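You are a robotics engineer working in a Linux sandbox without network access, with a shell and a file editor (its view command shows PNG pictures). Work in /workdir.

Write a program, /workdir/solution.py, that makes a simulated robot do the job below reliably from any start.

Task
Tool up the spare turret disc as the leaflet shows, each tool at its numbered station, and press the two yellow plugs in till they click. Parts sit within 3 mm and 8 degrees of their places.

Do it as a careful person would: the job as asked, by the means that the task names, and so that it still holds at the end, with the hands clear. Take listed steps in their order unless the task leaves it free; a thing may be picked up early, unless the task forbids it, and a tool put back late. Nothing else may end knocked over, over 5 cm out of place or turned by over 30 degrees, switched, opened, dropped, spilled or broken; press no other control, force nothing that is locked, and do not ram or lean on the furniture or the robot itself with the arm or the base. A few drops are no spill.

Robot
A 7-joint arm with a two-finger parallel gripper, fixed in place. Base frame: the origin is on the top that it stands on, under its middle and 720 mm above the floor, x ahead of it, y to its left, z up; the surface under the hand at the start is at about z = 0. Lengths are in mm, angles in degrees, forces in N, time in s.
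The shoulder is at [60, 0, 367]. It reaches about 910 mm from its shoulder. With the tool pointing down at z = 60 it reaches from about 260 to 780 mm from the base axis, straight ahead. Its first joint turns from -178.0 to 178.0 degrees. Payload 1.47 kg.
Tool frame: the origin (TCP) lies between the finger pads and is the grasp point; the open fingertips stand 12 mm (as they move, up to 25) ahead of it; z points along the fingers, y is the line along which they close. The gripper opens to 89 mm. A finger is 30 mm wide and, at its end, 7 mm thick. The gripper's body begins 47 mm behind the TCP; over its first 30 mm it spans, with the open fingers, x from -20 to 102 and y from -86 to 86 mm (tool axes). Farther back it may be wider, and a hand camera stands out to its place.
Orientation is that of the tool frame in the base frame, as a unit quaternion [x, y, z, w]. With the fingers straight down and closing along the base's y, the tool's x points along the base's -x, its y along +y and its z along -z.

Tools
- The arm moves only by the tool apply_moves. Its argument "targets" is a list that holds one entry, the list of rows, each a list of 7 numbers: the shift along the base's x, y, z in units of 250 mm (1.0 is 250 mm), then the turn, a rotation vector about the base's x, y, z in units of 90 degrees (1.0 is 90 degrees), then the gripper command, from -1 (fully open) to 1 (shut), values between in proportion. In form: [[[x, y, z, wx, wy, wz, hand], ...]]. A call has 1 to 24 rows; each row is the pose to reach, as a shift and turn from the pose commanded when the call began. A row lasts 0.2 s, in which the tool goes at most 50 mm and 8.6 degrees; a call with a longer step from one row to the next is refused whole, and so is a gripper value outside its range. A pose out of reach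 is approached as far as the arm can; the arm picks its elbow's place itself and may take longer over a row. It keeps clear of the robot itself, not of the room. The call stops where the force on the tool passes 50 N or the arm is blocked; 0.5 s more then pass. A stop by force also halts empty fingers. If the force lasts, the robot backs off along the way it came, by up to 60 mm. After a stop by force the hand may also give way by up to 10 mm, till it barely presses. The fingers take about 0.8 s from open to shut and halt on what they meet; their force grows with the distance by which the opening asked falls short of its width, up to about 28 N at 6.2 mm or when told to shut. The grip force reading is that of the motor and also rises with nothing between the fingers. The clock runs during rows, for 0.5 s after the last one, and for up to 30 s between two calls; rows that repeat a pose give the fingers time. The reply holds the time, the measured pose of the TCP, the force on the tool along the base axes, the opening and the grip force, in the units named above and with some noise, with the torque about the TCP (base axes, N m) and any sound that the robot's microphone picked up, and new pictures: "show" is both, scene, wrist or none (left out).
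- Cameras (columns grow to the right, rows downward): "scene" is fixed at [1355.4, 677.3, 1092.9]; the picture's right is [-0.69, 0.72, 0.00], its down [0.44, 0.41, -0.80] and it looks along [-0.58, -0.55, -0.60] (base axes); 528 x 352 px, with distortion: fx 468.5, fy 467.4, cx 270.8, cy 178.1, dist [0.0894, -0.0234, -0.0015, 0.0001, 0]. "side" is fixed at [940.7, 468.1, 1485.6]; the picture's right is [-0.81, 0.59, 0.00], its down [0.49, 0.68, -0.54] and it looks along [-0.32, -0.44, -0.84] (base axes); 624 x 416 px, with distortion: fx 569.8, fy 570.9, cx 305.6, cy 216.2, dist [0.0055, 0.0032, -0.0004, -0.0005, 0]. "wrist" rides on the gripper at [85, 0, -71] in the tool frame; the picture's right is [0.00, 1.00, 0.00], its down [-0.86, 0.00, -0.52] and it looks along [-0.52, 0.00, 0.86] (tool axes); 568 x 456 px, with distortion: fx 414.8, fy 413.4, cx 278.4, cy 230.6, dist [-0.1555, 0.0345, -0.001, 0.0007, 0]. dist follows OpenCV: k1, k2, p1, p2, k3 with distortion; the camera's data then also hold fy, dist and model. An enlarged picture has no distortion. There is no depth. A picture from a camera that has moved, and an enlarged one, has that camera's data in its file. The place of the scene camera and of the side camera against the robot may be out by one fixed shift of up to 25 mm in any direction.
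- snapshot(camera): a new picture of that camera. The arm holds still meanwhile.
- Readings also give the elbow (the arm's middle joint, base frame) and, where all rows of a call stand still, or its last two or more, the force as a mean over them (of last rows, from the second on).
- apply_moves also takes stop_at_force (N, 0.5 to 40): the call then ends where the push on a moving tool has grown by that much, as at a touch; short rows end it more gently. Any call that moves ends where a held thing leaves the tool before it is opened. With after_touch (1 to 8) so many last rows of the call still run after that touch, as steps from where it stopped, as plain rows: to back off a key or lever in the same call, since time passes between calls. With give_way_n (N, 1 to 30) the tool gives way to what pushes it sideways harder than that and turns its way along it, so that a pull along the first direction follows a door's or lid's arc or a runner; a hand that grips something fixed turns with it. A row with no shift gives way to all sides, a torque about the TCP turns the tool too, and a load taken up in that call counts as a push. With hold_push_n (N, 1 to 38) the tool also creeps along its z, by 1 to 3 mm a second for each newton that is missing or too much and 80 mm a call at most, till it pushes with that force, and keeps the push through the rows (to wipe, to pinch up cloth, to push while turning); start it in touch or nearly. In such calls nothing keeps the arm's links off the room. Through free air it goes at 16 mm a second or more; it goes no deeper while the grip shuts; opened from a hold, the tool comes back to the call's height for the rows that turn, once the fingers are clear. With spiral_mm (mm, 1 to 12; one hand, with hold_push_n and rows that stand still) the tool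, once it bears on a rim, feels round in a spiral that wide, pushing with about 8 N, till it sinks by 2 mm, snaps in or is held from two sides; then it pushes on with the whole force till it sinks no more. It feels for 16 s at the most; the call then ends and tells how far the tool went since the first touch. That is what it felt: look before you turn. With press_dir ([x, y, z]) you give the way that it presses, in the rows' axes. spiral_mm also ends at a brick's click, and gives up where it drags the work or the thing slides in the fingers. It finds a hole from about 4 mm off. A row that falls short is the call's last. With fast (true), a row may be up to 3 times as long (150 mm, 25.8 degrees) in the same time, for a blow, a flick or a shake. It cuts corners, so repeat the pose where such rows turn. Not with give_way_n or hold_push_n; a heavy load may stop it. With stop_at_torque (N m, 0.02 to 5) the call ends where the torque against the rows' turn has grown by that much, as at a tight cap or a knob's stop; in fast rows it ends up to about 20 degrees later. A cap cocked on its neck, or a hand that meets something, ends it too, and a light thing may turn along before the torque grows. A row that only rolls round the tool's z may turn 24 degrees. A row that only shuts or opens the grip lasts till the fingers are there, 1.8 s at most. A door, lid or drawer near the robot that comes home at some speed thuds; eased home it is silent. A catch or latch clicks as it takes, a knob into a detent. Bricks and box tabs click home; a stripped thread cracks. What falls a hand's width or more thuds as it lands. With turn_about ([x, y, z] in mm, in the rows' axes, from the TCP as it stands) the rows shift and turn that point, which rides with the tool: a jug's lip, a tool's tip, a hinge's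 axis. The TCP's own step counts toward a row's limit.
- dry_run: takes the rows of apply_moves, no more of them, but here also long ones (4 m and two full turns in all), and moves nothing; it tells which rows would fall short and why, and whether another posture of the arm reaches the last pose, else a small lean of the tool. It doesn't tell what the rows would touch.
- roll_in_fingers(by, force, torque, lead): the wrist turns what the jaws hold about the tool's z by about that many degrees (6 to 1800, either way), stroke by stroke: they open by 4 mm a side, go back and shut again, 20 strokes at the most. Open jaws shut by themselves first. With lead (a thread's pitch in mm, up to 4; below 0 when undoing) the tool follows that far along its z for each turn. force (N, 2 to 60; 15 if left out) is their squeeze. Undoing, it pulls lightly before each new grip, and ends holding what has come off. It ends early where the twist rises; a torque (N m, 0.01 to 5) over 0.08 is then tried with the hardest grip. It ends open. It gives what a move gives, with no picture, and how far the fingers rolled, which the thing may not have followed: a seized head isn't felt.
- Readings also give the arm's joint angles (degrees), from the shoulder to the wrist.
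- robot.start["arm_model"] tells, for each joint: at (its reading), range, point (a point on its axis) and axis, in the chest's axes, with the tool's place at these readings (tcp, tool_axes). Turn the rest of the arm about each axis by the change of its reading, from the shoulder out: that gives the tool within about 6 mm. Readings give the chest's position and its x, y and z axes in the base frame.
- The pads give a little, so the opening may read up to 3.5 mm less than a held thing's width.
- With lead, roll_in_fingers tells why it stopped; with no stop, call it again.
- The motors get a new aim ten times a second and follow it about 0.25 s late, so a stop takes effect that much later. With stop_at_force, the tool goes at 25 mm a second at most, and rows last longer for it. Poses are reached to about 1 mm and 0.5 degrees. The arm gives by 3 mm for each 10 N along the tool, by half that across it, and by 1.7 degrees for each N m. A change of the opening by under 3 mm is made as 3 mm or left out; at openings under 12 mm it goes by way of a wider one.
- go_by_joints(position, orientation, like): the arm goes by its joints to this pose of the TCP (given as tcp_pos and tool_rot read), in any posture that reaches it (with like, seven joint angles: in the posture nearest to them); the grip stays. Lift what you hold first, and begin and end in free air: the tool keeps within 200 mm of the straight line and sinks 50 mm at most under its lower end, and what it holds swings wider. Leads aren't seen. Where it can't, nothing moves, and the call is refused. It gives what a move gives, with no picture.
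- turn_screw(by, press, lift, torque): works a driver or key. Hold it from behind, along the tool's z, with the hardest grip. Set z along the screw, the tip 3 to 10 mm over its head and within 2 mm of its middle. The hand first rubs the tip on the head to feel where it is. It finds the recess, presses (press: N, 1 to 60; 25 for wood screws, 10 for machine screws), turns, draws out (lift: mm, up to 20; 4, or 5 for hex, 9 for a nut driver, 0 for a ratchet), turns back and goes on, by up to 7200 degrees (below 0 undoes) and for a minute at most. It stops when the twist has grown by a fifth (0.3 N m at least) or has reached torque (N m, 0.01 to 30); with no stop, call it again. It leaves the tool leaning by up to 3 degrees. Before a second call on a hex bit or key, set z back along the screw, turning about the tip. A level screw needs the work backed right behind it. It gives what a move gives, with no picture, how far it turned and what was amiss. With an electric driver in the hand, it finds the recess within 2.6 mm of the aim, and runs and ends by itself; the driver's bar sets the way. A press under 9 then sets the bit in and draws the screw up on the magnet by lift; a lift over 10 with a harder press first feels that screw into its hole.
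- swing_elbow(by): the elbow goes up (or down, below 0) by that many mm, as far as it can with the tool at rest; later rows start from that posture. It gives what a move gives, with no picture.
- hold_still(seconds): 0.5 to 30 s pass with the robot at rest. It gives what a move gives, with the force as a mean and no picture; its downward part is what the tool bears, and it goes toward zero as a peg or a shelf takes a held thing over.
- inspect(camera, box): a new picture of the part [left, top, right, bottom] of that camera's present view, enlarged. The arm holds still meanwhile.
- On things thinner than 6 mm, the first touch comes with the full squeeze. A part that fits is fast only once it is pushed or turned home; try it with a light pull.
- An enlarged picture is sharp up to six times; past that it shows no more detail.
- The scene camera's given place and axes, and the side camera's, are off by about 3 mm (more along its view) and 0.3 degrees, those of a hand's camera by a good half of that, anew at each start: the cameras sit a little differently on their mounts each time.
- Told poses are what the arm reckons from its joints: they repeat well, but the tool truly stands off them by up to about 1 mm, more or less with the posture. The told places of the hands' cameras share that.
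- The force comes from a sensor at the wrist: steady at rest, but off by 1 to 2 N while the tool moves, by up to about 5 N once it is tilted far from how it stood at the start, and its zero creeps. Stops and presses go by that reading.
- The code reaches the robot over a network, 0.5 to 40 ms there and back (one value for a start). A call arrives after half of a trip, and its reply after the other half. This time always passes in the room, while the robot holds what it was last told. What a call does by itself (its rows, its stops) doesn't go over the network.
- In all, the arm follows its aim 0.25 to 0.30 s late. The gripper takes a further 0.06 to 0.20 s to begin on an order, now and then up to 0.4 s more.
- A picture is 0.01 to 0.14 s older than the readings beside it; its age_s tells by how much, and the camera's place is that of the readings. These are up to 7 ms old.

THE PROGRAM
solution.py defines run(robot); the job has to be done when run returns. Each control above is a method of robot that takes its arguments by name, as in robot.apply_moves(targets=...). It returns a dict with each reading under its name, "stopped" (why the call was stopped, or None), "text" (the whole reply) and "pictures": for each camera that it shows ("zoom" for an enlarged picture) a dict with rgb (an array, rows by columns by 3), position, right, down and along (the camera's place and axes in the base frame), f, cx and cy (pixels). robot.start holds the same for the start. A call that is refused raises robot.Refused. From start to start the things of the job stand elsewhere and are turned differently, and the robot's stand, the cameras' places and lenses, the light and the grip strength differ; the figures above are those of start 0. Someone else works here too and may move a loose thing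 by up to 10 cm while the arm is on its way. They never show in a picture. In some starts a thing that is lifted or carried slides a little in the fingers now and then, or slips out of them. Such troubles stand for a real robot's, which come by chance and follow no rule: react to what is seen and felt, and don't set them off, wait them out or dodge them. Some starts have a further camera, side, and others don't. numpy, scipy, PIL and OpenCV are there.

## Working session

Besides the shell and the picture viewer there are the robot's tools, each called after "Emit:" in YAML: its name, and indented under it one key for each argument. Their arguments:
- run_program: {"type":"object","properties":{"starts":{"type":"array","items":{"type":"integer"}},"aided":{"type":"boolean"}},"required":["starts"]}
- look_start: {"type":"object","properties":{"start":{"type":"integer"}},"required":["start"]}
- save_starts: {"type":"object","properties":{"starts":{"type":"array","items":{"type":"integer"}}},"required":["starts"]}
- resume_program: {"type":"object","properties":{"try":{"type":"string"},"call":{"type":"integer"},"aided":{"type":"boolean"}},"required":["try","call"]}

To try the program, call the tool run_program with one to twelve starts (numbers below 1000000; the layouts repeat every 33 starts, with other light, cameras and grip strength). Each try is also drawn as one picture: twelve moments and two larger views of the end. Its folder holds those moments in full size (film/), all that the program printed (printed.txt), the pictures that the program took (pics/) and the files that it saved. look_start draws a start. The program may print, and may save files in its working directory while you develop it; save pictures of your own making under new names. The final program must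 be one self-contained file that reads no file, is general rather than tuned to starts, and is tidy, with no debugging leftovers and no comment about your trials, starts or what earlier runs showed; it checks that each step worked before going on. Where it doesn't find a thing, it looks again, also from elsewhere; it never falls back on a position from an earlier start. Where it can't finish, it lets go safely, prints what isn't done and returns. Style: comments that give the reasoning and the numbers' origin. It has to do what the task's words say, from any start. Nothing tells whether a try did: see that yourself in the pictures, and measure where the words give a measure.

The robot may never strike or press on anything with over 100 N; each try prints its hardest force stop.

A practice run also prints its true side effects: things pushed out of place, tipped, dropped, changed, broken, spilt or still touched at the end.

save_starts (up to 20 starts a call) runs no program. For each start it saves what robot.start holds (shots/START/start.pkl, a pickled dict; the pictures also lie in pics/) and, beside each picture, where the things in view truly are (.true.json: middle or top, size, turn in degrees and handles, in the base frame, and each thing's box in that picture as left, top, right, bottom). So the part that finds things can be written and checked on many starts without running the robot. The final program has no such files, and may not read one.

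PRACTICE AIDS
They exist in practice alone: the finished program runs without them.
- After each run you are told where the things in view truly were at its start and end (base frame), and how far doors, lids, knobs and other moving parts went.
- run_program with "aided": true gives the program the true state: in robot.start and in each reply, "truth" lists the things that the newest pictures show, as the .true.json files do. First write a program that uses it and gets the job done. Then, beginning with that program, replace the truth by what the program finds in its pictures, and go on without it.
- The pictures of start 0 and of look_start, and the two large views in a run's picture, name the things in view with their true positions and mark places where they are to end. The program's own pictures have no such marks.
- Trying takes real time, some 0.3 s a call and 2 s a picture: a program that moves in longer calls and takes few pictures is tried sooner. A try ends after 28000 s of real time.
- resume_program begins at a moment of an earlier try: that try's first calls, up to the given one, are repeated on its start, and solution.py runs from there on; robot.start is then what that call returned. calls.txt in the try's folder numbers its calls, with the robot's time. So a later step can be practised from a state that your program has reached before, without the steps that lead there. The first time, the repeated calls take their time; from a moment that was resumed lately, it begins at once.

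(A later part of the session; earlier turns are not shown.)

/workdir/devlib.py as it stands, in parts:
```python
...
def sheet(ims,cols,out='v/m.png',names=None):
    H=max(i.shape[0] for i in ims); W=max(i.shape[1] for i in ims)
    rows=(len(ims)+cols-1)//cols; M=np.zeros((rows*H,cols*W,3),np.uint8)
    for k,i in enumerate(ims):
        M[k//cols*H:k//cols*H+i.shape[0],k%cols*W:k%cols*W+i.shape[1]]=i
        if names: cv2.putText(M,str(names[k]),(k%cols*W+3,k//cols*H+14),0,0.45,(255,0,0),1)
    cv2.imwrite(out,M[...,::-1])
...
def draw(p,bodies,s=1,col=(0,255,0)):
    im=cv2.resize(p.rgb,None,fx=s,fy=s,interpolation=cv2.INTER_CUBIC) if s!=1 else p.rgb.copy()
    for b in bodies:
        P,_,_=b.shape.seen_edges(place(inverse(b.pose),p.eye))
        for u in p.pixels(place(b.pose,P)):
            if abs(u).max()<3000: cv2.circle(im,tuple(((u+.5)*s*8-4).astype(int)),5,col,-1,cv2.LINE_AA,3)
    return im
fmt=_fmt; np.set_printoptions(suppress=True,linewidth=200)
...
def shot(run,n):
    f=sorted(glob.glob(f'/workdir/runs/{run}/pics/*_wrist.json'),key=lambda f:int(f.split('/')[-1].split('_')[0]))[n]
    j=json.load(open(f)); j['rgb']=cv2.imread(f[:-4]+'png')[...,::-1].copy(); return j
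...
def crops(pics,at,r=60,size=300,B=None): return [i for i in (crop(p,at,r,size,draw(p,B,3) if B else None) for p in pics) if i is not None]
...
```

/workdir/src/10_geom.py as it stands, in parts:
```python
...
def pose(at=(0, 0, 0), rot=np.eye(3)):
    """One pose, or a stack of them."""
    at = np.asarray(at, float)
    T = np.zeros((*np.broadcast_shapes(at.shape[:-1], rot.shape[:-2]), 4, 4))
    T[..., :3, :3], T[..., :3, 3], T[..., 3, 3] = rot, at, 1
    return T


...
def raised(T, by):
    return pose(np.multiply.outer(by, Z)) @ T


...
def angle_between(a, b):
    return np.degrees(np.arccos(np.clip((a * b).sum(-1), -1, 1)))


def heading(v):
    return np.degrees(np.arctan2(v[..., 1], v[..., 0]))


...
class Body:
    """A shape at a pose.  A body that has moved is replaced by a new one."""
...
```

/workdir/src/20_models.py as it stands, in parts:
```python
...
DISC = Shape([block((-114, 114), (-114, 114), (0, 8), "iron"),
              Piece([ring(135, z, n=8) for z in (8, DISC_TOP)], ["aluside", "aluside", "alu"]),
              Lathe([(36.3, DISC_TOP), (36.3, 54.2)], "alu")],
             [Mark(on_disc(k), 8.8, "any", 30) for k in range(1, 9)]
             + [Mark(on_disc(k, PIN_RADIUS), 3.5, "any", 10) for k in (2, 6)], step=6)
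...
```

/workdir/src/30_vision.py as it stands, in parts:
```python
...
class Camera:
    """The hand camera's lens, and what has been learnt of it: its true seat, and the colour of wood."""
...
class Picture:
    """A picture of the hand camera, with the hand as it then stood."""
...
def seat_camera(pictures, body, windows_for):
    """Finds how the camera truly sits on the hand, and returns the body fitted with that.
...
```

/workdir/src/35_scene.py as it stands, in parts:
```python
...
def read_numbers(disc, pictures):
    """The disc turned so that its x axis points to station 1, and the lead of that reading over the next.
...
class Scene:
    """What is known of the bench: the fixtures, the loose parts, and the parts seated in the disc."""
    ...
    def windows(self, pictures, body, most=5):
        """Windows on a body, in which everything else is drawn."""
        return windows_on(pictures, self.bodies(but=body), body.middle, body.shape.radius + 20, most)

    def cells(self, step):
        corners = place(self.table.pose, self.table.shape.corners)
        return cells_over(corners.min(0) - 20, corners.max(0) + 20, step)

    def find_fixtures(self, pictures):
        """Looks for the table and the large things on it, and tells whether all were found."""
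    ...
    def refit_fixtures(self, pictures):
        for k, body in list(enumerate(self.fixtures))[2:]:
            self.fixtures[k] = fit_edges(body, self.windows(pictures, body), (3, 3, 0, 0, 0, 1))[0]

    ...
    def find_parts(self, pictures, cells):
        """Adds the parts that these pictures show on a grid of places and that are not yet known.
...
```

View /workdir/v/m.png

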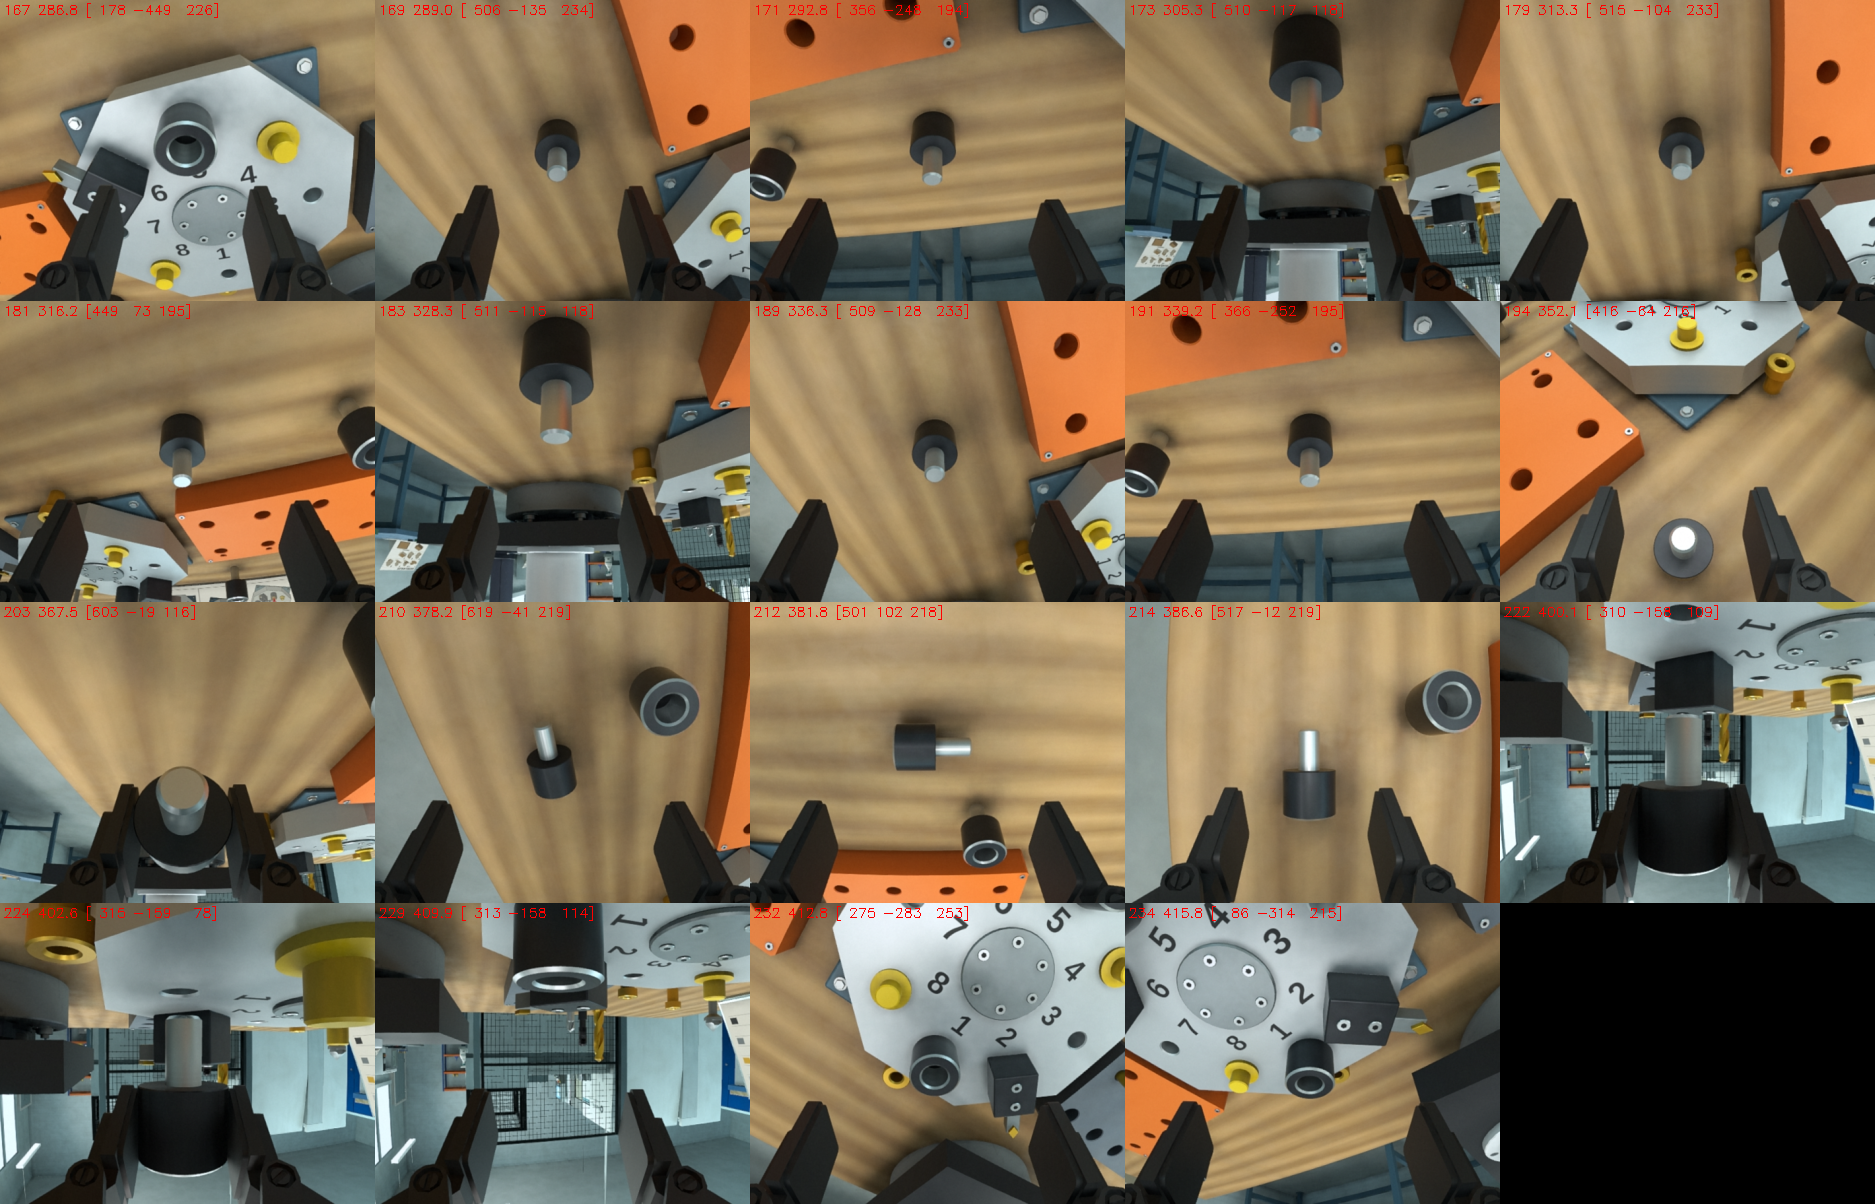

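```bash
cd /workdir && cat > t53.py <<'E'
from devlib import *
def bearings(run):
    cam=Camera(shot(run,0)); pics=[Picture(cam,shot(run,k),89) for k in range(1,13)]
    sc=Scene(); print(sc.find_fixtures(pics))
    close=[Picture(cam,shot(run,k),89) for k in range(13,16)]
    disc = seat_camera(pics[::2] + close, sc.disc, lambda: sc.windows(close, sc.disc))
    sc.disc, lead = read_numbers(Body(DISC, raised(disc.pose, -disc.pose[2, 3])), close)
    sc.refit_fixtures(pics + close); sc.find_parts(pics + close, sc.cells(4))
    return sc,pics+close,cam
if __name__=='__main__':
    sc,pics,cam=bearings(sys.argv[1])
    for b in sc.fixtures[2:]: print([k for k,v in SHAPES.items() if v is b.shape],fmt(b.pose[:3,3]),heading(b.pose[:3,0]).round(1))
    for b in sc.loose: print(b.shape.name,fmt(b.middle),int(angle_between(b.pose[:3,2],Z)),fmt(b.note))
    sheet([cv2.resize(draw(p,sc.loose),None,fx=.8,fy=.8,interpolation=cv2.INTER_AREA) for p in pics[:12]],4)
E
time python3 t53.py 038_start115
```

```text
True
['HOLDER_RACK'] [486.3 -246.7 0.0] 179.9
['TOOL_RACK'] [-63.3 -248.7 0.0] 0.1
['LEAFLET'] [388.5 -530.1 0.0] -4.3
['TOOL_LIST'] [-28.6 -646.0 0.0] 1.1
sleeve [-31.6 -352.7 19.0] 0 (3169.88 0.85 0.56)
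sleeve [-96.6 -480.8 19.0] 0 (3138.88 0.83 0.46)
sleeve [211.8 -137.9 20.7] 0 (1883.52 0.80 0.47)
sleeve [-182.7 -372.7 19.0] 0 (3019.28 0.81 0.58)
plug [518.2 -290.1 37.5] 0 (1725.17 0.68 0.49)
plug [584.1 -287.2 41.2] 0 (1287.62 0.71 0.46)
twist drill [19.3 -284.0 65.1] 0 (1590.09 0.61 0.55)
round holder [396.7 -87.1 30.9] 179 (4971.80 0.63 0.51)
square holder [364.4 -5.0 34.2] 3 (6743.91 0.66 0.48)
round holder [380.0 -455.2 32.0] 0 (3645.04 0.66 0.56)
round holder [549.5 -102.1 32.7] 0 (3921.13 0.61 0.54)
square holder [462.1 -463.6 32.9] 0 (4505.26 0.70 0.76)
round holder [713.0 -268.8 32.0] 0 (1930.81 0.62 0.57)
thread tap [-36.3 -283.8 56.1] 0 (1735.79 0.79 0.51)
countersink [14.4 -463.8 43.5] 0 (3098.83 0.82 0.50)
spot drill [-91.0 -285.5 44.2] 5 (679.44 0.54 0.51)
real	0m31.800s
user	0m43.645s
sys	0m0.619s
```

View /workdir/v/m.png

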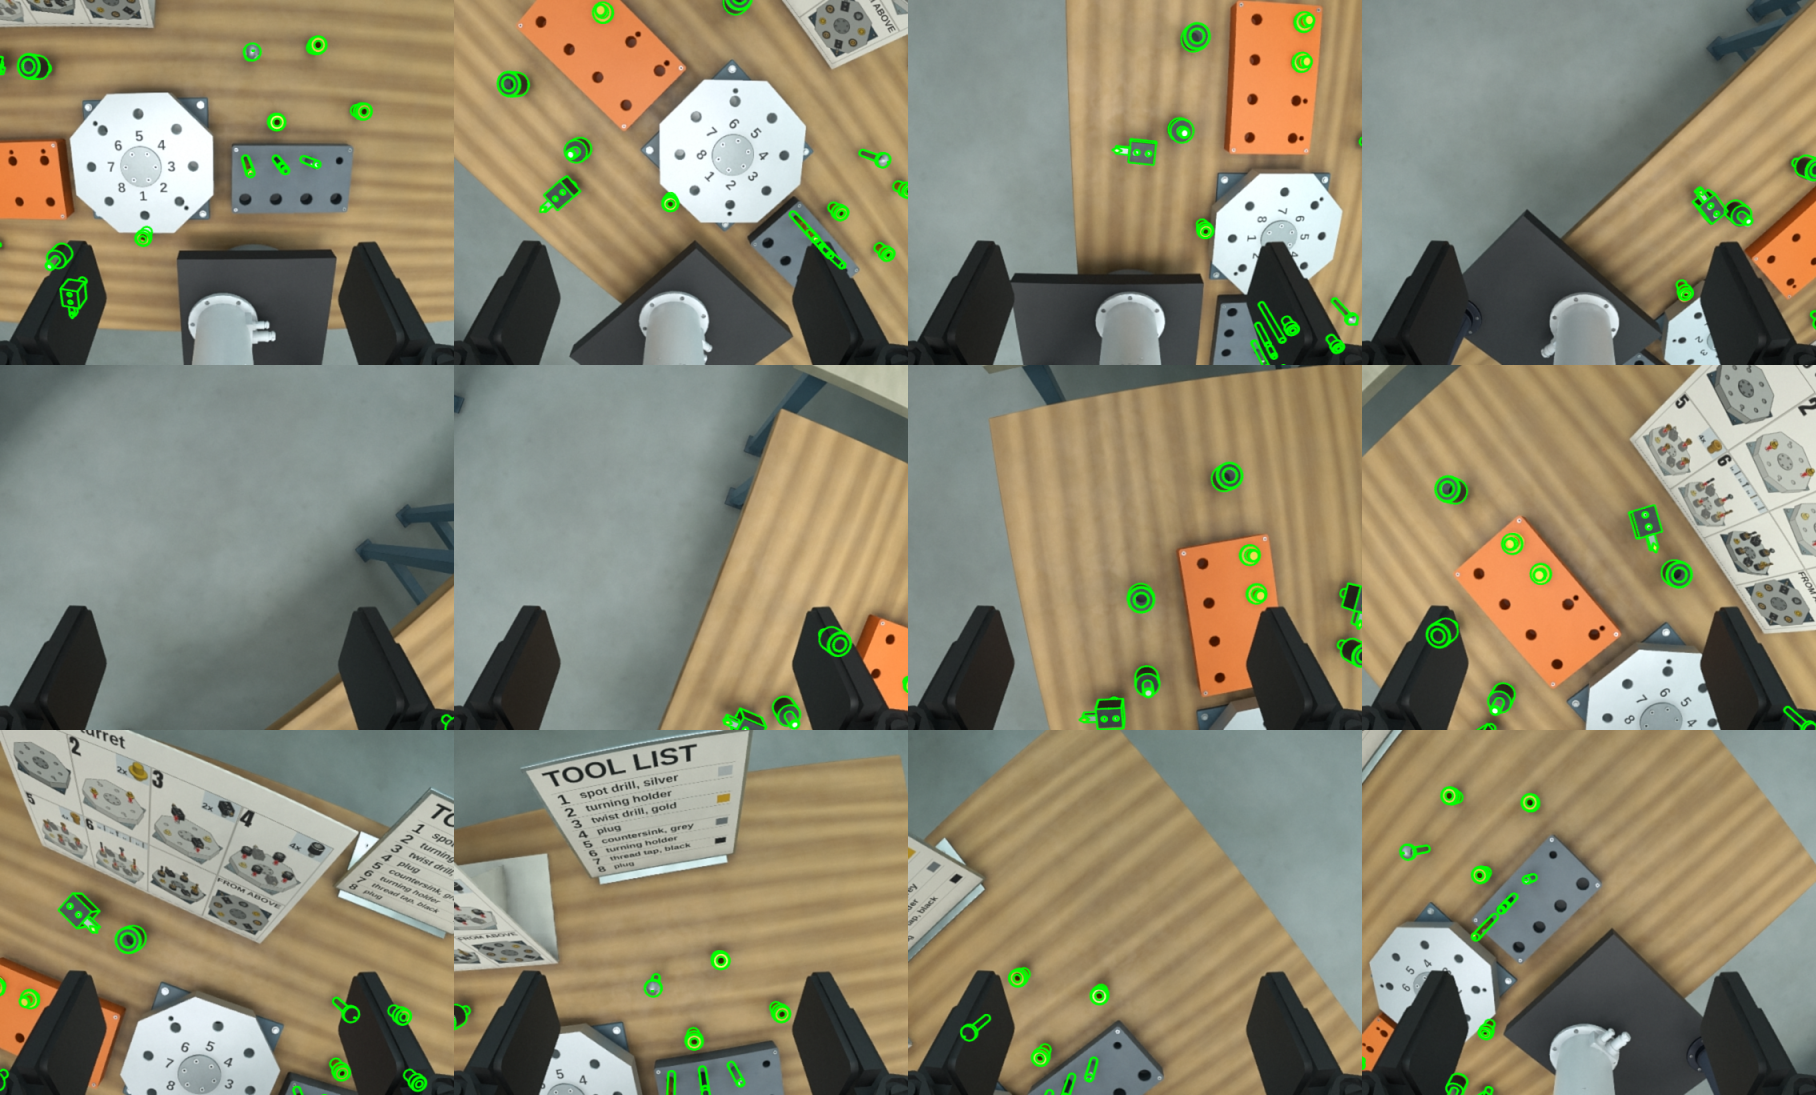

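Emit:
run_program:
  starts: [122,123,124,125,126,127,128,129,130,131,132]
  aided: false

```text
start 122: the program ran to its end; ended at 778 s after 441 calls; force stops 0; side effects: none; picture: runs/039_start122/film.png
truly, at the start (base frame, mm): round tool holder middle [284.0, 193.0, 32.0], turned 22.0 degrees; brass reducing sleeve middle [386.0, 258.0, 19.0], turned -123.0 degrees; spot drill middle [207.0, -127.0, 45.0], turned -135.0 degrees; round tool holder middle [664.0, 102.0, 32.0], turned 77.0 degrees; brass reducing sleeve middle [269.0, -125.0, 19.0], turned 90.0 degrees; twist drill middle [286.0, -47.0, 66.0], turned -135.0 degrees; round tool holder middle [582.0, 492.0, 32.0], turned -46.0 degrees; brass reducing sleeve middle [182.0, -256.0, 19.0], turned 4.0 degrees; countersink middle [352.0, -135.0, 44.0], turned 23.0 degrees; round tool holder middle [756.0, 409.0, 32.0], turned -125.0 degrees; brass reducing sleeve middle [306.0, -15.0, 20.0], turned 52.0 degrees; thread tap middle [247.0, -87.0, 56.0], turned -135.0 degrees; square turning holder middle [468.0, 421.0, 33.0], turned 144.0 degrees; square turning holder middle [782.0, 186.0, 33.0], turned 20.0 degrees; yellow blanking plug middle [642.0, 303.0, 39.0], turned -135.0 degrees; yellow blanking plug middle [689.0, 349.0, 39.0], turned -135.0 degrees
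truly, at the end (base frame, mm): round tool holder middle [473.0, 21.0, 52.0], turned 56.0 degrees; brass reducing sleeve middle [473.0, 21.0, 77.0], turned -165.0 degrees; spot drill middle [346.0, 148.0, 96.0], turned -39.0 degrees; round tool holder middle [346.0, 148.0, 52.0], turned 104.0 degrees; brass reducing sleeve middle [346.0, 21.0, 77.0], turned 134.0 degrees; twist drill middle [346.0, 21.0, 117.0], turned -122.0 degrees; round tool holder middle [347.0, 21.0, 52.0], turned -106.0 degrees; brass reducing sleeve middle [346.0, 148.0, 77.0], turned 91.0 degrees; countersink middle [473.0, 21.0, 100.0], turned 53.0 degrees; round tool holder middle [473.0, 149.0, 52.0], turned 99.0 degrees; brass reducing sleeve middle [473.0, 148.0, 77.0], turned 29.0 degrees; thread tap middle [473.0, 148.0, 107.0], turned -46.0 degrees; square turning holder middle [305.0, 85.0, 53.0], turned -180.0 degrees; square turning holder middle [515.0, 85.0, 53.0], turned 0.0 degrees; yellow blanking plug middle [410.0, -5.0, 53.0], turned -161.0 degrees; yellow blanking plug middle [410.0, 175.0, 53.0], turned -140.0 degrees
The disc is tooled up.

start 123: the program ran to its end; ended at 913 s after 505 calls; force stops 0; side effects: none; picture: runs/039_start123/film.png
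truly, at the start (base frame, mm): round tool holder middle [475.0, -112.0, 32.0], turned -123.0 degrees; brass reducing sleeve middle [90.0, -476.0, 19.0], turned 120.0 degrees; spot drill middle [7.0, -286.0, 45.0], turned 180.0 degrees; round tool holder middle [621.0, -155.0, 32.0], turned -88.0 degrees; brass reducing sleeve middle [-49.0, -354.0, 19.0], turned -180.0 degrees; twist drill middle [119.0, -286.0, 66.0], turned 180.0 degrees; round tool holder middle [791.0, -215.0, 32.0], turned -86.0 degrees; brass reducing sleeve middle [7.0, -214.0, 25.0], turned 180.0 degrees; countersink middle [-12.0, -479.0, 44.0], turned 170.0 degrees; round tool holder middle [369.0, -68.0, 32.0], turned -67.0 degrees; brass reducing sleeve middle [107.0, -415.0, 19.0], turned -169.0 degrees; thread tap middle [63.0, -286.0, 56.0], turned 180.0 degrees; square turning holder middle [632.0, -453.0, 33.0], turned 28.0 degrees; square turning holder middle [619.0, -29.0, 33.0], turned 140.0 degrees; yellow blanking plug middle [618.0, -290.0, 39.0], turned 180.0 degrees; yellow blanking plug middle [684.0, -290.0, 39.0], turned 180.0 degrees
truly, at the end (base frame, mm): round tool holder middle [300.0, -190.0, 52.0], turned -137.0 degrees; brass reducing sleeve middle [390.0, -280.0, 77.0], turned 156.0 degrees; spot drill middle [300.0, -191.0, 96.0], turned -91.0 degrees; round tool holder middle [390.0, -280.0, 52.0], turned -54.0 degrees; brass reducing sleeve middle [300.0, -370.0, 77.0], turned -135.0 degrees; twist drill middle [210.0, -280.0, 117.0], turned -168.0 degrees; round tool holder middle [210.0, -280.0, 52.0], turned 8.0 degrees; brass reducing sleeve middle [210.0, -280.0, 77.0], turned -136.0 degrees; countersink middle [300.0, -370.0, 100.0], turned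 -146.0 degrees; round tool holder middle [300.0, -370.0, 52.0], turned -83.0 degrees; brass reducing sleeve middle [300.0, -191.0, 77.0], turned -123.0 degrees; thread tap middle [390.0, -280.0, 107.0], turned 38.0 degrees; square turning holder middle [374.0, -354.0, 53.0], turned -46.0 degrees; square turning holder middle [226.0, -206.0, 53.0], turned 135.0 degrees; yellow blanking plug middle [236.0, -344.0, 53.0], turned 151.0 degrees; yellow blanking plug middle [364.0, -217.0, 53.0], turned 177.0 degrees
square holder at station 6: the square holder slipped out of the fingers
thread tap at station 7: the thread tap slipped out of the fingers
The disc is tooled up.

start 124: the program ran to its end; ended at 762 s after 437 calls; force stops 0; side effects: none; picture: runs/039_start124/film.png
truly, at the start (base frame, mm): round tool holder middle [561.0, 414.0, 32.0], turned 91.0 degrees; brass reducing sleeve middle [438.0, -67.0, 19.0], turned -148.0 degrees; spot drill middle [207.0, -127.0, 45.0], turned -135.0 degrees; round tool holder middle [740.0, 311.0, 32.0], turned 171.0 degrees; twist drill middle [286.0, -47.0, 66.0], turned -135.0 degrees; round tool holder middle [384.0, 331.0, 32.0], turned -20.0 degrees; brass reducing sleeve middle [301.0, -187.0, 19.0], turned 39.0 degrees; countersink middle [481.0, -133.0, 44.0], turned -1.0 degrees; round tool holder middle [596.0, 564.0, 32.0], turned 158.0 degrees; brass reducing sleeve middle [212.0, -211.0, 12.0], turned -141.0 degrees; thread tap middle [247.0, -87.0, 56.0], turned -135.0 degrees; square turning holder middle [291.0, 168.0, 33.0], turned -83.0 degrees; square turning holder middle [643.0, 185.0, 14.0], turned -30.0 degrees; yellow blanking plug middle [642.0, 303.0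, 39.0], turned -135.0 degrees; yellow blanking plug middle [689.0, 349.0, 39.0], turned -135.0 degrees; leaflet middle [776.0, -48.0, 133.0], turned -133.0 degrees
truly, at the end (base frame, mm): round tool holder middle [347.0, 148.0, 52.0], turned 165.0 degrees; brass reducing sleeve middle [347.0, 148.0, 77.0], turned -34.0 degrees; spot drill middle [346.0, 148.0, 96.0], turned -38.0 degrees; round tool holder middle [346.0, 21.0, 52.0], turned 54.0 degrees; brass reducing sleeve middle [346.0, 21.0, 77.0], turned -105.0 degrees; twist drill middle [346.0, 21.0, 117.0], turned -130.0 degrees; round tool holder middle [473.0, 21.0, 52.0], turned -44.0 degrees; brass reducing sleeve middle [473.0, 21.0, 77.0], turned 76.0 degrees; countersink middle [473.0, 21.0, 100.0], turned 11.0 degrees; round tool holder middle [474.0, 148.0, 52.0], turned 102.0 degrees; brass reducing sleeve middle [474.0, 148.0, 77.0], turned 166.0 degrees; thread tap middle [474.0, 148.0, 107.0], turned -46.0 degrees; square turning holder middle [305.0, 85.0, 53.0], turned -180.0 degrees; square turning holder middle [515.0, 85.0, 53.0], turned 0.0 degrees; yellow blanking plug middle [410.0, -5.0, 53.0], turned -168.0 degrees; yellow blanking plug middle [410.0, 175.0, 53.0], turned -132.0 degrees
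sleeve at station 1: the fingers did not get hold of the sleeve
The disc is tooled up.

start 125: the program ran to its end; ended at 800 s after 457 calls; force stops 0; side effects: none; picture: runs/039_start125/film.png
truly, at the start (base frame, mm): round tool holder middle [520.0, -7.0, 32.0], turned -137.0 degrees; brass reducing sleeve middle [302.0, -25.0, 19.0], turned -64.0 degrees; spot drill middle [57.0, -236.0, 45.0], turned 180.0 degrees; round tool holder middle [683.0, -96.0, 32.0], turned 138.0 degrees; brass reducing sleeve middle [264.0, -412.0, 19.0], turned -25.0 degrees; twist drill middle [169.0, -236.0, 66.0], turned 180.0 degrees; round tool holder middle [543.0, -438.0, 32.0], turned -161.0 degrees; brass reducing sleeve middle [146.0, -332.0, 19.0], turned 121.0 degrees; countersink middle [137.0, -424.0, 44.0], turned -41.0 degrees; round tool holder middle [693.0, -376.0, 32.0], turned 6.0 degrees; brass reducing sleeve middle [-58.0, -302.0, 19.0], turned 80.0 degrees; thread tap middle [113.0, -236.0, 56.0], turned 180.0 degrees; square turning holder middle [527.0, -331.0, 33.0], turned -27.0 degrees; square turning holder middle [805.0, -75.0, 18.0], turned -38.0 degrees; yellow blanking plug middle [668.0, -240.0, 39.0], turned 180.0 degrees; yellow blanking plug middle [734.0, -240.0, 39.0], turned 180.0 degrees
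truly, at the end (base frame, mm): round tool holder middle [260.0, -230.0, 52.0], turned -171.0 degrees; brass reducing sleeve middle [259.0, -230.0, 77.0], turned -111.0 degrees; spot drill middle [349.0, -140.0, 96.0], turned -92.0 degrees; round tool holder middle [350.0, -140.0, 52.0], turned -165.0 degrees; brass reducing sleeve middle [440.0, -230.0, 77.0], turned 4.0 degrees; twist drill middle [259.0, -230.0, 117.0], turned -162.0 degrees; round tool holder middle [350.0, -320.0, 52.0], turned -147.0 degrees; brass reducing sleeve middle [349.0, -320.0, 77.0], turned 150.0 degrees; countersink middle [349.0, -320.0, 100.0], turned -11.0 degrees; round tool holder middle [440.0, -230.0, 52.0], turned 31.0 degrees; brass reducing sleeve middle [349.0, -140.0, 77.0], turned 165.0 degrees; thread tap middle [440.0, -230.0, 107.0], turned 156.0 degrees; square turning holder middle [276.0, -156.0, 53.0], turned 135.0 degrees; square turning holder middle [424.0, -305.0, 53.0], turned -46.0 degrees; yellow blanking plug middle [286.0, -294.0, 53.0], turned 159.0 degrees; yellow blanking plug middle [414.0, -167.0, 53.0], turned 172.0 degrees
sleeve at station 5: the fingers did not get hold of the sleeve
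The disc is tooled up.

start 126: the program ran to its end; ended at 700 s after 400 calls; force stops 0; side effects: none; picture: runs/039_start126/film.png
truly, at the start (base frame, mm): round tool holder middle [647.0, -146.0, 32.0], turned -27.0 degrees; brass reducing sleeve middle [218.0, -352.0, 19.0], turned 8.0 degrees; spot drill middle [57.0, -286.0, 45.0], turned -180.0 degrees; round tool holder middle [521.0, -127.0, 32.0], turned -30.0 degrees; brass reducing sleeve middle [35.0, -330.0, 19.0], turned 172.0 degrees; twist drill middle [169.0, -286.0, 66.0], turned -180.0 degrees; round tool holder middle [841.0, -256.0, 32.0], turned 56.0 degrees; brass reducing sleeve middle [57.0, -214.0, 25.0], turned -180.0 degrees; countersink middle [245.0, -448.0, 44.0], turned 170.0 degrees; round tool holder middle [577.0, -402.0, 32.0], turned -110.0 degrees; brass reducing sleeve middle [260.0, -131.0, 19.0], turned -125.0 degrees; thread tap middle [113.0, -286.0, 56.0], turned 180.0 degrees; square turning holder middle [498.0, -285.0, 38.0], turned -83.0 degrees; square turning holder middle [427.0, -82.0, 33.0], turned 68.0 degrees; yellow blanking plug middle [668.0, -290.0, 39.0], turned -180.0 degrees; yellow blanking plug middle [734.0, -290.0, 39.0], turned -180.0 degrees
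truly, at the end (base frame, mm): round tool holder middle [350.0, -190.0, 52.0], turned 33.0 degrees; brass reducing sleeve middle [350.0, -190.0, 77.0], turned 105.0 degrees; spot drill middle [350.0, -190.0, 96.0], turned -87.0 degrees; round tool holder middle [260.0, -280.0, 52.0], turned -75.0 degrees; brass reducing sleeve middle [440.0, -280.0, 77.0], turned -138.0 degrees; twist drill middle [261.0, -279.0, 117.0], turned -170.0 degrees; round tool holder middle [440.0, -280.0, 52.0], turned -116.0 degrees; brass reducing sleeve middle [261.0, -280.0, 77.0], turned -158.0 degrees; countersink middle [350.0, -369.0, 100.0], turned -160.0 degrees; round tool holder middle [350.0, -370.0, 52.0], turned -96.0 degrees; brass reducing sleeve middle [350.0, -369.0, 77.0], turned -95.0 degrees; thread tap middle [440.0, -280.0, 107.0], turned -180.0 degrees; square turning holder middle [424.0, -354.0, 53.0], turned -46.0 degrees; square turning holder middle [276.0, -206.0, 53.0], turned 135.0 degrees; yellow blanking plug middle [286.0, -344.0, 53.0], turned 138.0 degrees; yellow blanking plug middle [414.0, -216.0, 53.0], turned 167.0 degrees
The disc is tooled up.

start 127: the program ran to its end; ended at 748 s after 422 calls; force stops 0; side effects: none; picture: runs/039_start127/film.png
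truly, at the start (base frame, mm): round tool holder middle [572.0, -403.0, 32.0], turned 119.0 degrees; brass reducing sleeve middle [169.0, -214.0, 25.0], turned 180.0 degrees; spot drill middle [57.0, -286.0, 45.0], turned 180.0 degrees; round tool holder middle [603.0, -85.0, 32.0], turned 64.0 degrees; brass reducing sleeve middle [298.0, -124.0, 19.0], turned 75.0 degrees; twist drill middle [169.0, -286.0, 66.0], turned 180.0 degrees; round tool holder middle [530.0, -94.0, 32.0], turned -126.0 degrees; brass reducing sleeve middle [131.0, -438.0, 19.0], turned 34.0 degrees; countersink middle [-48.0, -352.0, 44.0], turned 162.0 degrees; round tool holder middle [723.0, -147.0, 32.0], turned -132.0 degrees; brass reducing sleeve middle [198.0, -363.0, 12.0], turned -129.0 degrees; thread tap middle [113.0, -286.0, 56.0], turned 180.0 degrees; square turning holder middle [457.0, -93.0, 33.0], turned 76.0 degrees; square turning holder middle [845.0, -231.0, 33.0], turned -17.0 degrees; yellow blanking plug middle [668.0, -290.0, 39.0], turned 180.0 degrees; yellow blanking plug middle [734.0, -290.0, 39.0], turned 180.0 degrees
truly, at the end (base frame, mm): round tool holder middle [350.0, -370.0, 52.0], turned 134.0 degrees; brass reducing sleeve middle [350.0, -190.0, 77.0], turned -147.0 degrees; spot drill middle [350.0, -190.0, 96.0], turned -79.0 degrees; round tool holder middle [440.0, -280.0, 52.0], turned 19.0 degrees; brass reducing sleeve middle [260.0, -280.0, 77.0], turned 43.0 degrees; twist drill middle [260.0, -280.0, 117.0], turned -169.0 degrees; round tool holder middle [260.0, -280.0, 52.0], turned -171.0 degrees; brass reducing sleeve middle [350.0, -370.0, 77.0], turned 57.0 degrees; countersink middle [350.0, -369.0, 100.0], turned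 -142.0 degrees; round tool holder middle [350.0, -190.0, 52.0], turned -68.0 degrees; brass reducing sleeve middle [440.0, -280.0, 77.0], turned 106.0 degrees; thread tap middle [440.0, -280.0, 107.0], turned -180.0 degrees; square turning holder middle [424.0, -354.0, 53.0], turned -45.0 degrees; square turning holder middle [276.0, -206.0, 53.0], turned 136.0 degrees; yellow blanking plug middle [286.0, -344.0, 53.0], turned 152.0 degrees; yellow blanking plug middle [414.0, -217.0, 53.0], turned 169.0 degrees
sleeve at station 5: the hand met something on its way down to the sleeve
The disc is tooled up.

start 128: the program ran to its end; ended at 971 s after 516 calls; force stops 0; side effects: turret holder on the floor; picture: runs/039_start128/film.png
truly, at the start (base frame, mm): round tool holder middle [779.0, -179.0, 32.0], turned 69.0 degrees; brass reducing sleeve middle [325.0, -81.0, 19.0], turned 46.0 degrees; spot drill middle [7.0, -286.0, 45.0], turned 180.0 degrees; round tool holder middle [494.0, 15.0, 32.0], turned 19.0 degrees; brass reducing sleeve middle [115.0, -407.0, 19.0], turned -39.0 degrees; twist drill middle [119.0, -286.0, 66.0], turned 180.0 degrees; round tool holder middle [404.0, -70.0, 32.0], turned -36.0 degrees; round tool holder middle [658.0, -446.0, 32.0], turned -85.0 degrees; brass reducing sleeve middle [-57.0, -505.0, 19.0], turned -167.0 degrees; thread tap middle [63.0, -286.0, 56.0], turned 180.0 degrees; square turning holder middle [363.0, -477.0, 33.0], turned -111.0 degrees; square turning holder middle [674.0, -80.0, 33.0], turned -53.0 degrees; yellow blanking plug middle [618.0, -290.0, 39.0], turned 180.0 degrees; yellow blanking plug middle [684.0, -290.0, 39.0], turned 180.0 degrees
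truly, at the end (base frame, mm): round tool holder middle [300.0, -190.0, 52.0], turned 56.0 degrees; brass reducing sleeve middle [325.0, -81.0, 19.0], turned 46.0 degrees; spot drill middle [299.0, -190.0, 96.0], turned -91.0 degrees; round tool holder middle [390.0, -280.0, 52.0], turned -46.0 degrees; brass reducing sleeve middle [300.0, -370.0, 77.0], turned -20.0 degrees; twist drill middle [119.0, -286.0, 66.0], turned 180.0 degrees; round tool holder middle [300.0, -370.0, 52.0], turned -50.0 degrees; brass reducing sleeve middle [299.0, -190.0, 77.0], turned -4.0 degrees; countersink middle [299.0, -370.0, 100.0], turned -30.0 degrees; round tool holder middle [-83.0, 1330.0, -700.0], turned -107.0 degrees; brass reducing sleeve middle [389.0, -281.0, 77.0], turned -108.0 degrees; thread tap middle [389.0, -281.0, 107.0], turned -90.0 degrees; square turning holder middle [226.0, -206.0, 53.0], turned 134.0 degrees; square turning holder middle [374.0, -355.0, 53.0], turned -45.0 degrees; yellow blanking plug middle [236.0, -344.0, 53.0], turned 147.0 degrees; yellow blanking plug middle [364.0, -217.0, 53.0], turned 172.0 degrees
round holder at station 3: the round holder slipped out of the fingers
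Not done: round holder at station 3, sleeve at station 3, twist drill at station 3

start 129: the program ran to its end; ended at 683 s after 395 calls; force stops 0; side effects: none; picture: runs/039_start129/film.png
truly, at the start (base frame, mm): round tool holder middle [692.0, -153.0, 32.0], turned 19.0 degrees; brass reducing sleeve middle [88.0, -449.0, 19.0], turned -68.0 degrees; spot drill middle [-93.0, -286.0, 45.0], turned 180.0 degrees; round tool holder middle [701.0, -281.0, 32.0], turned 103.0 degrees; brass reducing sleeve middle [-230.0, -277.0, 19.0], turned 146.0 degrees; twist drill middle [19.0, -286.0, 66.0], turned 180.0 degrees; round tool holder middle [363.0, -447.0, 32.0], turned 98.0 degrees; brass reducing sleeve middle [-72.0, -493.0, 19.0], turned 54.0 degrees; countersink middle [-149.0, -286.0, 49.0], turned 180.0 degrees; round tool holder middle [606.0, -378.0, 32.0], turned 13.0 degrees; brass reducing sleeve middle [33.0, -482.0, 19.0], turned 101.0 degrees; thread tap middle [-37.0, -286.0, 56.0], turned 180.0 degrees; square turning holder middle [238.0, -481.0, 33.0], turned 148.0 degrees; square turning holder middle [516.0, -47.0, 33.0], turned 30.0 degrees; yellow blanking plug middle [518.0, -290.0, 39.0], turned 180.0 degrees; yellow blanking plug middle [584.0, -290.0, 39.0], turned 180.0 degrees
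truly, at the end (base frame, mm): round tool holder middle [200.0, -190.0, 52.0], turned -11.0 degrees; brass reducing sleeve middle [110.0, -279.0, 77.0], turned -59.0 degrees; spot drill middle [199.0, -190.0, 96.0], turned -122.0 degrees; round tool holder middle [290.0, -280.0, 52.0], turned 67.0 degrees; brass reducing sleeve middle [199.0, -190.0, 77.0], turned -140.0 degrees; twist drill middle [110.0, -279.0, 117.0], turned -159.0 degrees; round tool holder middle [200.0, -370.0, 52.0], turned 70.0 degrees; brass reducing sleeve middle [200.0, -370.0, 77.0], turned 85.0 degrees; countersink middle [201.0, -370.0, 100.0], turned -134.0 degrees; round tool holder middle [110.0, -280.0, 52.0], turned -21.0 degrees; brass reducing sleeve middle [290.0, -280.0, 77.0], turned 150.0 degrees; thread tap middle [289.0, -280.0, 107.0], turned -88.0 degrees; square turning holder middle [126.0, -206.0, 53.0], turned 135.0 degrees; square turning holder middle [274.0, -355.0, 53.0], turned -45.0 degrees; yellow blanking plug middle [136.0, -344.0, 53.0], turned 136.0 degrees; yellow blanking plug middle [264.0, -216.0, 53.0], turned 165.0 degrees
The disc is tooled up.

start 130: the program ran to its end; ended at 713 s after 403 calls; force stops 0; side effects: none; picture: runs/039_start130/film.png
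truly, at the start (base frame, mm): round tool holder middle [545.0, -232.0, 37.0], turned -136.0 degrees; brass reducing sleeve middle [-34.0, -204.0, 19.0], turned 157.0 degrees; spot drill middle [107.0, -286.0, 45.0], turned -180.0 degrees; round tool holder middle [444.0, -78.0, 32.0], turned -65.0 degrees; brass reducing sleeve middle [-18.0, -294.0, 19.0], turned 167.0 degrees; twist drill middle [219.0, -286.0, 66.0], turned -180.0 degrees; round tool holder middle [775.0, -144.0, 32.0], turned 42.0 degrees; brass reducing sleeve middle [54.0, -453.0, 19.0], turned -71.0 degrees; countersink middle [149.0, -408.0, 44.0], turned -165.0 degrees; round tool holder middle [590.0, -401.0, 32.0], turned -73.0 degrees; brass reducing sleeve middle [183.0, -505.0, 19.0], turned 128.0 degrees; thread tap middle [163.0, -286.0, 56.0], turned 180.0 degrees; square turning holder middle [586.0, -35.0, 33.0], turned -49.0 degrees; square turning holder middle [730.0, -457.0, 33.0], turned -154.0 degrees; yellow blanking plug middle [718.0, -290.0, 39.0], turned -180.0 degrees; yellow blanking plug middle [784.0, -290.0, 39.0], turned -180.0 degrees
truly, at the end (base frame, mm): round tool holder middle [400.0, -190.0, 52.0], turned -159.0 degrees; brass reducing sleeve middle [310.0, -280.0, 77.0], turned -125.0 degrees; spot drill middle [399.0, -190.0, 96.0], turned -160.0 degrees; round tool holder middle [400.0, -370.0, 52.0], turned -90.0 degrees; brass reducing sleeve middle [400.0, -370.0, 77.0], turned -150.0 degrees; twist drill middle [310.0, -280.0, 117.0], turned -159.0 degrees; round tool holder middle [310.0, -280.0, 52.0], turned 42.0 degrees; brass reducing sleeve middle [490.0, -281.0, 77.0], turned -15.0 degrees; countersink middle [400.0, -370.0, 100.0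], turned -136.0 degrees; round tool holder middle [490.0, -280.0, 52.0], turned -103.0 degrees; brass reducing sleeve middle [400.0, -190.0, 77.0], turned 175.0 degrees; thread tap middle [490.0, -281.0, 107.0], turned -177.0 degrees; square turning holder middle [326.0, -206.0, 53.0], turned 135.0 degrees; square turning holder middle [475.0, -354.0, 53.0], turned -44.0 degrees; yellow blanking plug middle [336.0, -344.0, 53.0], turned 159.0 degrees; yellow blanking plug middle [464.0, -216.0, 53.0], turned 173.0 degrees
The disc is tooled up.

start 131: the program ran to its end; ended at 712 s after 405 calls; force stops 1, the hardest at 50 N; side effects: none; picture: runs/039_start131/film.png
truly, at the start (base frame, mm): round tool holder middle [612.0, -444.0, 32.0], turned -29.0 degrees; brass reducing sleeve middle [274.0, -90.0, 19.0], turned -173.0 degrees; spot drill middle [7.0, -286.0, 45.0], turned 180.0 degrees; round tool holder middle [658.0, -134.0, 32.0], turned -156.0 degrees; brass reducing sleeve middle [174.0, -367.0, 19.0], turned 34.0 degrees; twist drill middle [119.0, -286.0, 66.0], turned 180.0 degrees; round tool holder middle [339.0, -107.0, 32.0], turned -8.0 degrees; brass reducing sleeve middle [52.0, -360.0, 19.0], turned 67.0 degrees; countersink middle [19.0, -413.0, 44.0], turned -38.0 degrees; round tool holder middle [797.0, -396.0, 32.0], turned -45.0 degrees; brass reducing sleeve middle [-49.0, -214.0, 25.0], turned 180.0 degrees; thread tap middle [63.0, -286.0, 56.0], turned 180.0 degrees; square turning holder middle [486.0, -305.0, 39.0], turned -90.0 degrees; square turning holder middle [432.0, -117.0, 18.0], turned -166.0 degrees; yellow blanking plug middle [618.0, -290.0, 39.0], turned 180.0 degrees; yellow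 blanking plug middle [684.0, -290.0, 39.0], turned 180.0 degrees
truly, at the end (base frame, mm): round tool holder middle [300.0, -190.0, 52.0], turned -10.0 degrees; brass reducing sleeve middle [299.0, -191.0, 77.0], turned -156.0 degrees; spot drill middle [299.0, -191.0, 96.0], turned -105.0 degrees; round tool holder middle [300.0, -370.0, 52.0], turned -138.0 degrees; brass reducing sleeve middle [299.0, -370.0, 77.0], turned 102.0 degrees; twist drill middle [210.0, -280.0, 117.0], turned -166.0 degrees; round tool holder middle [210.0, -280.0, 52.0], turned -25.0 degrees; brass reducing sleeve middle [210.0, -280.0, 77.0], turned 97.0 degrees; countersink middle [299.0, -370.0, 100.0], turned -9.0 degrees; round tool holder middle [390.0, -280.0, 52.0], turned 174.0 degrees; brass reducing sleeve middle [390.0, -279.0, 77.0], turned -100.0 degrees; thread tap middle [390.0, -279.0, 107.0], turned 180.0 degrees; square turning holder middle [226.0, -206.0, 53.0], turned 135.0 degrees; square turning holder middle [375.0, -354.0, 53.0], turned -45.0 degrees; yellow blanking plug middle [236.0, -344.0, 53.0], turned 154.0 degrees; yellow blanking plug middle [364.0, -217.0, 53.0], turned 168.0 degrees
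The disc is tooled up.

start 132: the program ran to its end; ended at 706 s after 402 calls; force stops 0; side effects: none; picture: runs/039_start132/film.png
truly, at the start (base frame, mm): round tool holder middle [432.0, -191.0, 35.0], turned -13.0 degrees; brass reducing sleeve middle [294.0, -125.0, 19.0], turned 72.0 degrees; spot drill middle [7.0, -286.0, 45.0], turned 180.0 degrees; round tool holder middle [432.0, -53.0, 32.0], turned 12.0 degrees; brass reducing sleeve middle [-109.0, -479.0, 19.0], turned 75.0 degrees; twist drill middle [119.0, -286.0, 66.0], turned 180.0 degrees; round tool holder middle [754.0, -137.0, 32.0], turned 8.0 degrees; brass reducing sleeve middle [-154.0, -392.0, 19.0], turned -99.0 degrees; countersink middle [12.0, -401.0, 44.0], turned 73.0 degrees; round tool holder middle [397.0, -495.0, 32.0], turned -135.0 degrees; brass reducing sleeve middle [235.0, -453.0, 19.0], turned 148.0 degrees; thread tap middle [63.0, -286.0, 56.0], turned 180.0 degrees; square turning holder middle [676.0, -399.0, 33.0], turned -19.0 degrees; square turning holder middle [567.0, -336.0, 33.0], turned 87.0 degrees; yellow blanking plug middle [618.0, -290.0, 39.0], turned 180.0 degrees; yellow blanking plug middle [684.0, -290.0, 39.0], turned 180.0 degrees
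truly, at the end (base frame, mm): round tool holder middle [210.0, -280.0, 52.0], turned -70.0 degrees; brass reducing sleeve middle [210.0, -280.0, 77.0], turned 100.0 degrees; spot drill middle [299.0, -189.0, 96.0], turned -90.0 degrees; round tool holder middle [300.0, -370.0, 52.0], turned -15.0 degrees; brass reducing sleeve middle [299.0, -190.0, 77.0], turned 132.0 degrees; twist drill middle [210.0, -279.0, 117.0], turned -158.0 degrees; round tool holder middle [390.0, -280.0, 52.0], turned -45.0 degrees; brass reducing sleeve middle [390.0, -281.0, 77.0], turned -27.0 degrees; countersink middle [300.0, -370.0, 100.0], turned 103.0 degrees; round tool holder middle [300.0, -190.0, 52.0], turned -106.0 degrees; brass reducing sleeve middle [300.0, -370.0, 77.0], turned 159.0 degrees; thread tap middle [389.0, -281.0, 107.0], turned -86.0 degrees; square turning holder middle [226.0, -206.0, 53.0], turned 135.0 degrees; square turning holder middle [374.0, -355.0, 53.0], turned -45.0 degrees; yellow blanking plug middle [364.0, -217.0, 53.0], turned 177.0 degrees; yellow blanking plug middle [236.0, -344.0, 53.0], turned 144.0 degrees
The disc is tooled up.
```

```bash
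cd /workdir; cat > ends.py <<'E'
from devlib import *
ims=[]; names=[]
for d in sorted(glob.glob(f'runs/{sys.argv[1]}_*')):
    r=d.split('/')[1]
    for n in (-3,-1):
        ims.append(cv2.resize(shot(r,n)['rgb'][:330,70:500],None,fx=.78,fy=.78,interpolation=cv2.INTER_AREA)); names.append(r[4:])
sheet(ims,6,names=names)
E
python3 ends.py 038 && cp v/m.png v/m1.png && python3 ends.py 039 && cp v/m.png v/m2.png && python3 - <<'E'
from devlib import *
ims=[]
for r in ('039_start123','039_start122'):
    cam=Camera(shot(r,0)); P=[Picture(cam,shot(r,k),89) for k in (-3,-2,-1)]
    at={'039_start123':(390,-280,115),'039_start122':(473,148,115)}[r]
    ims+=crops(P,at,50,400)
sheet(ims,3)
E
```

```text
(no output)
```

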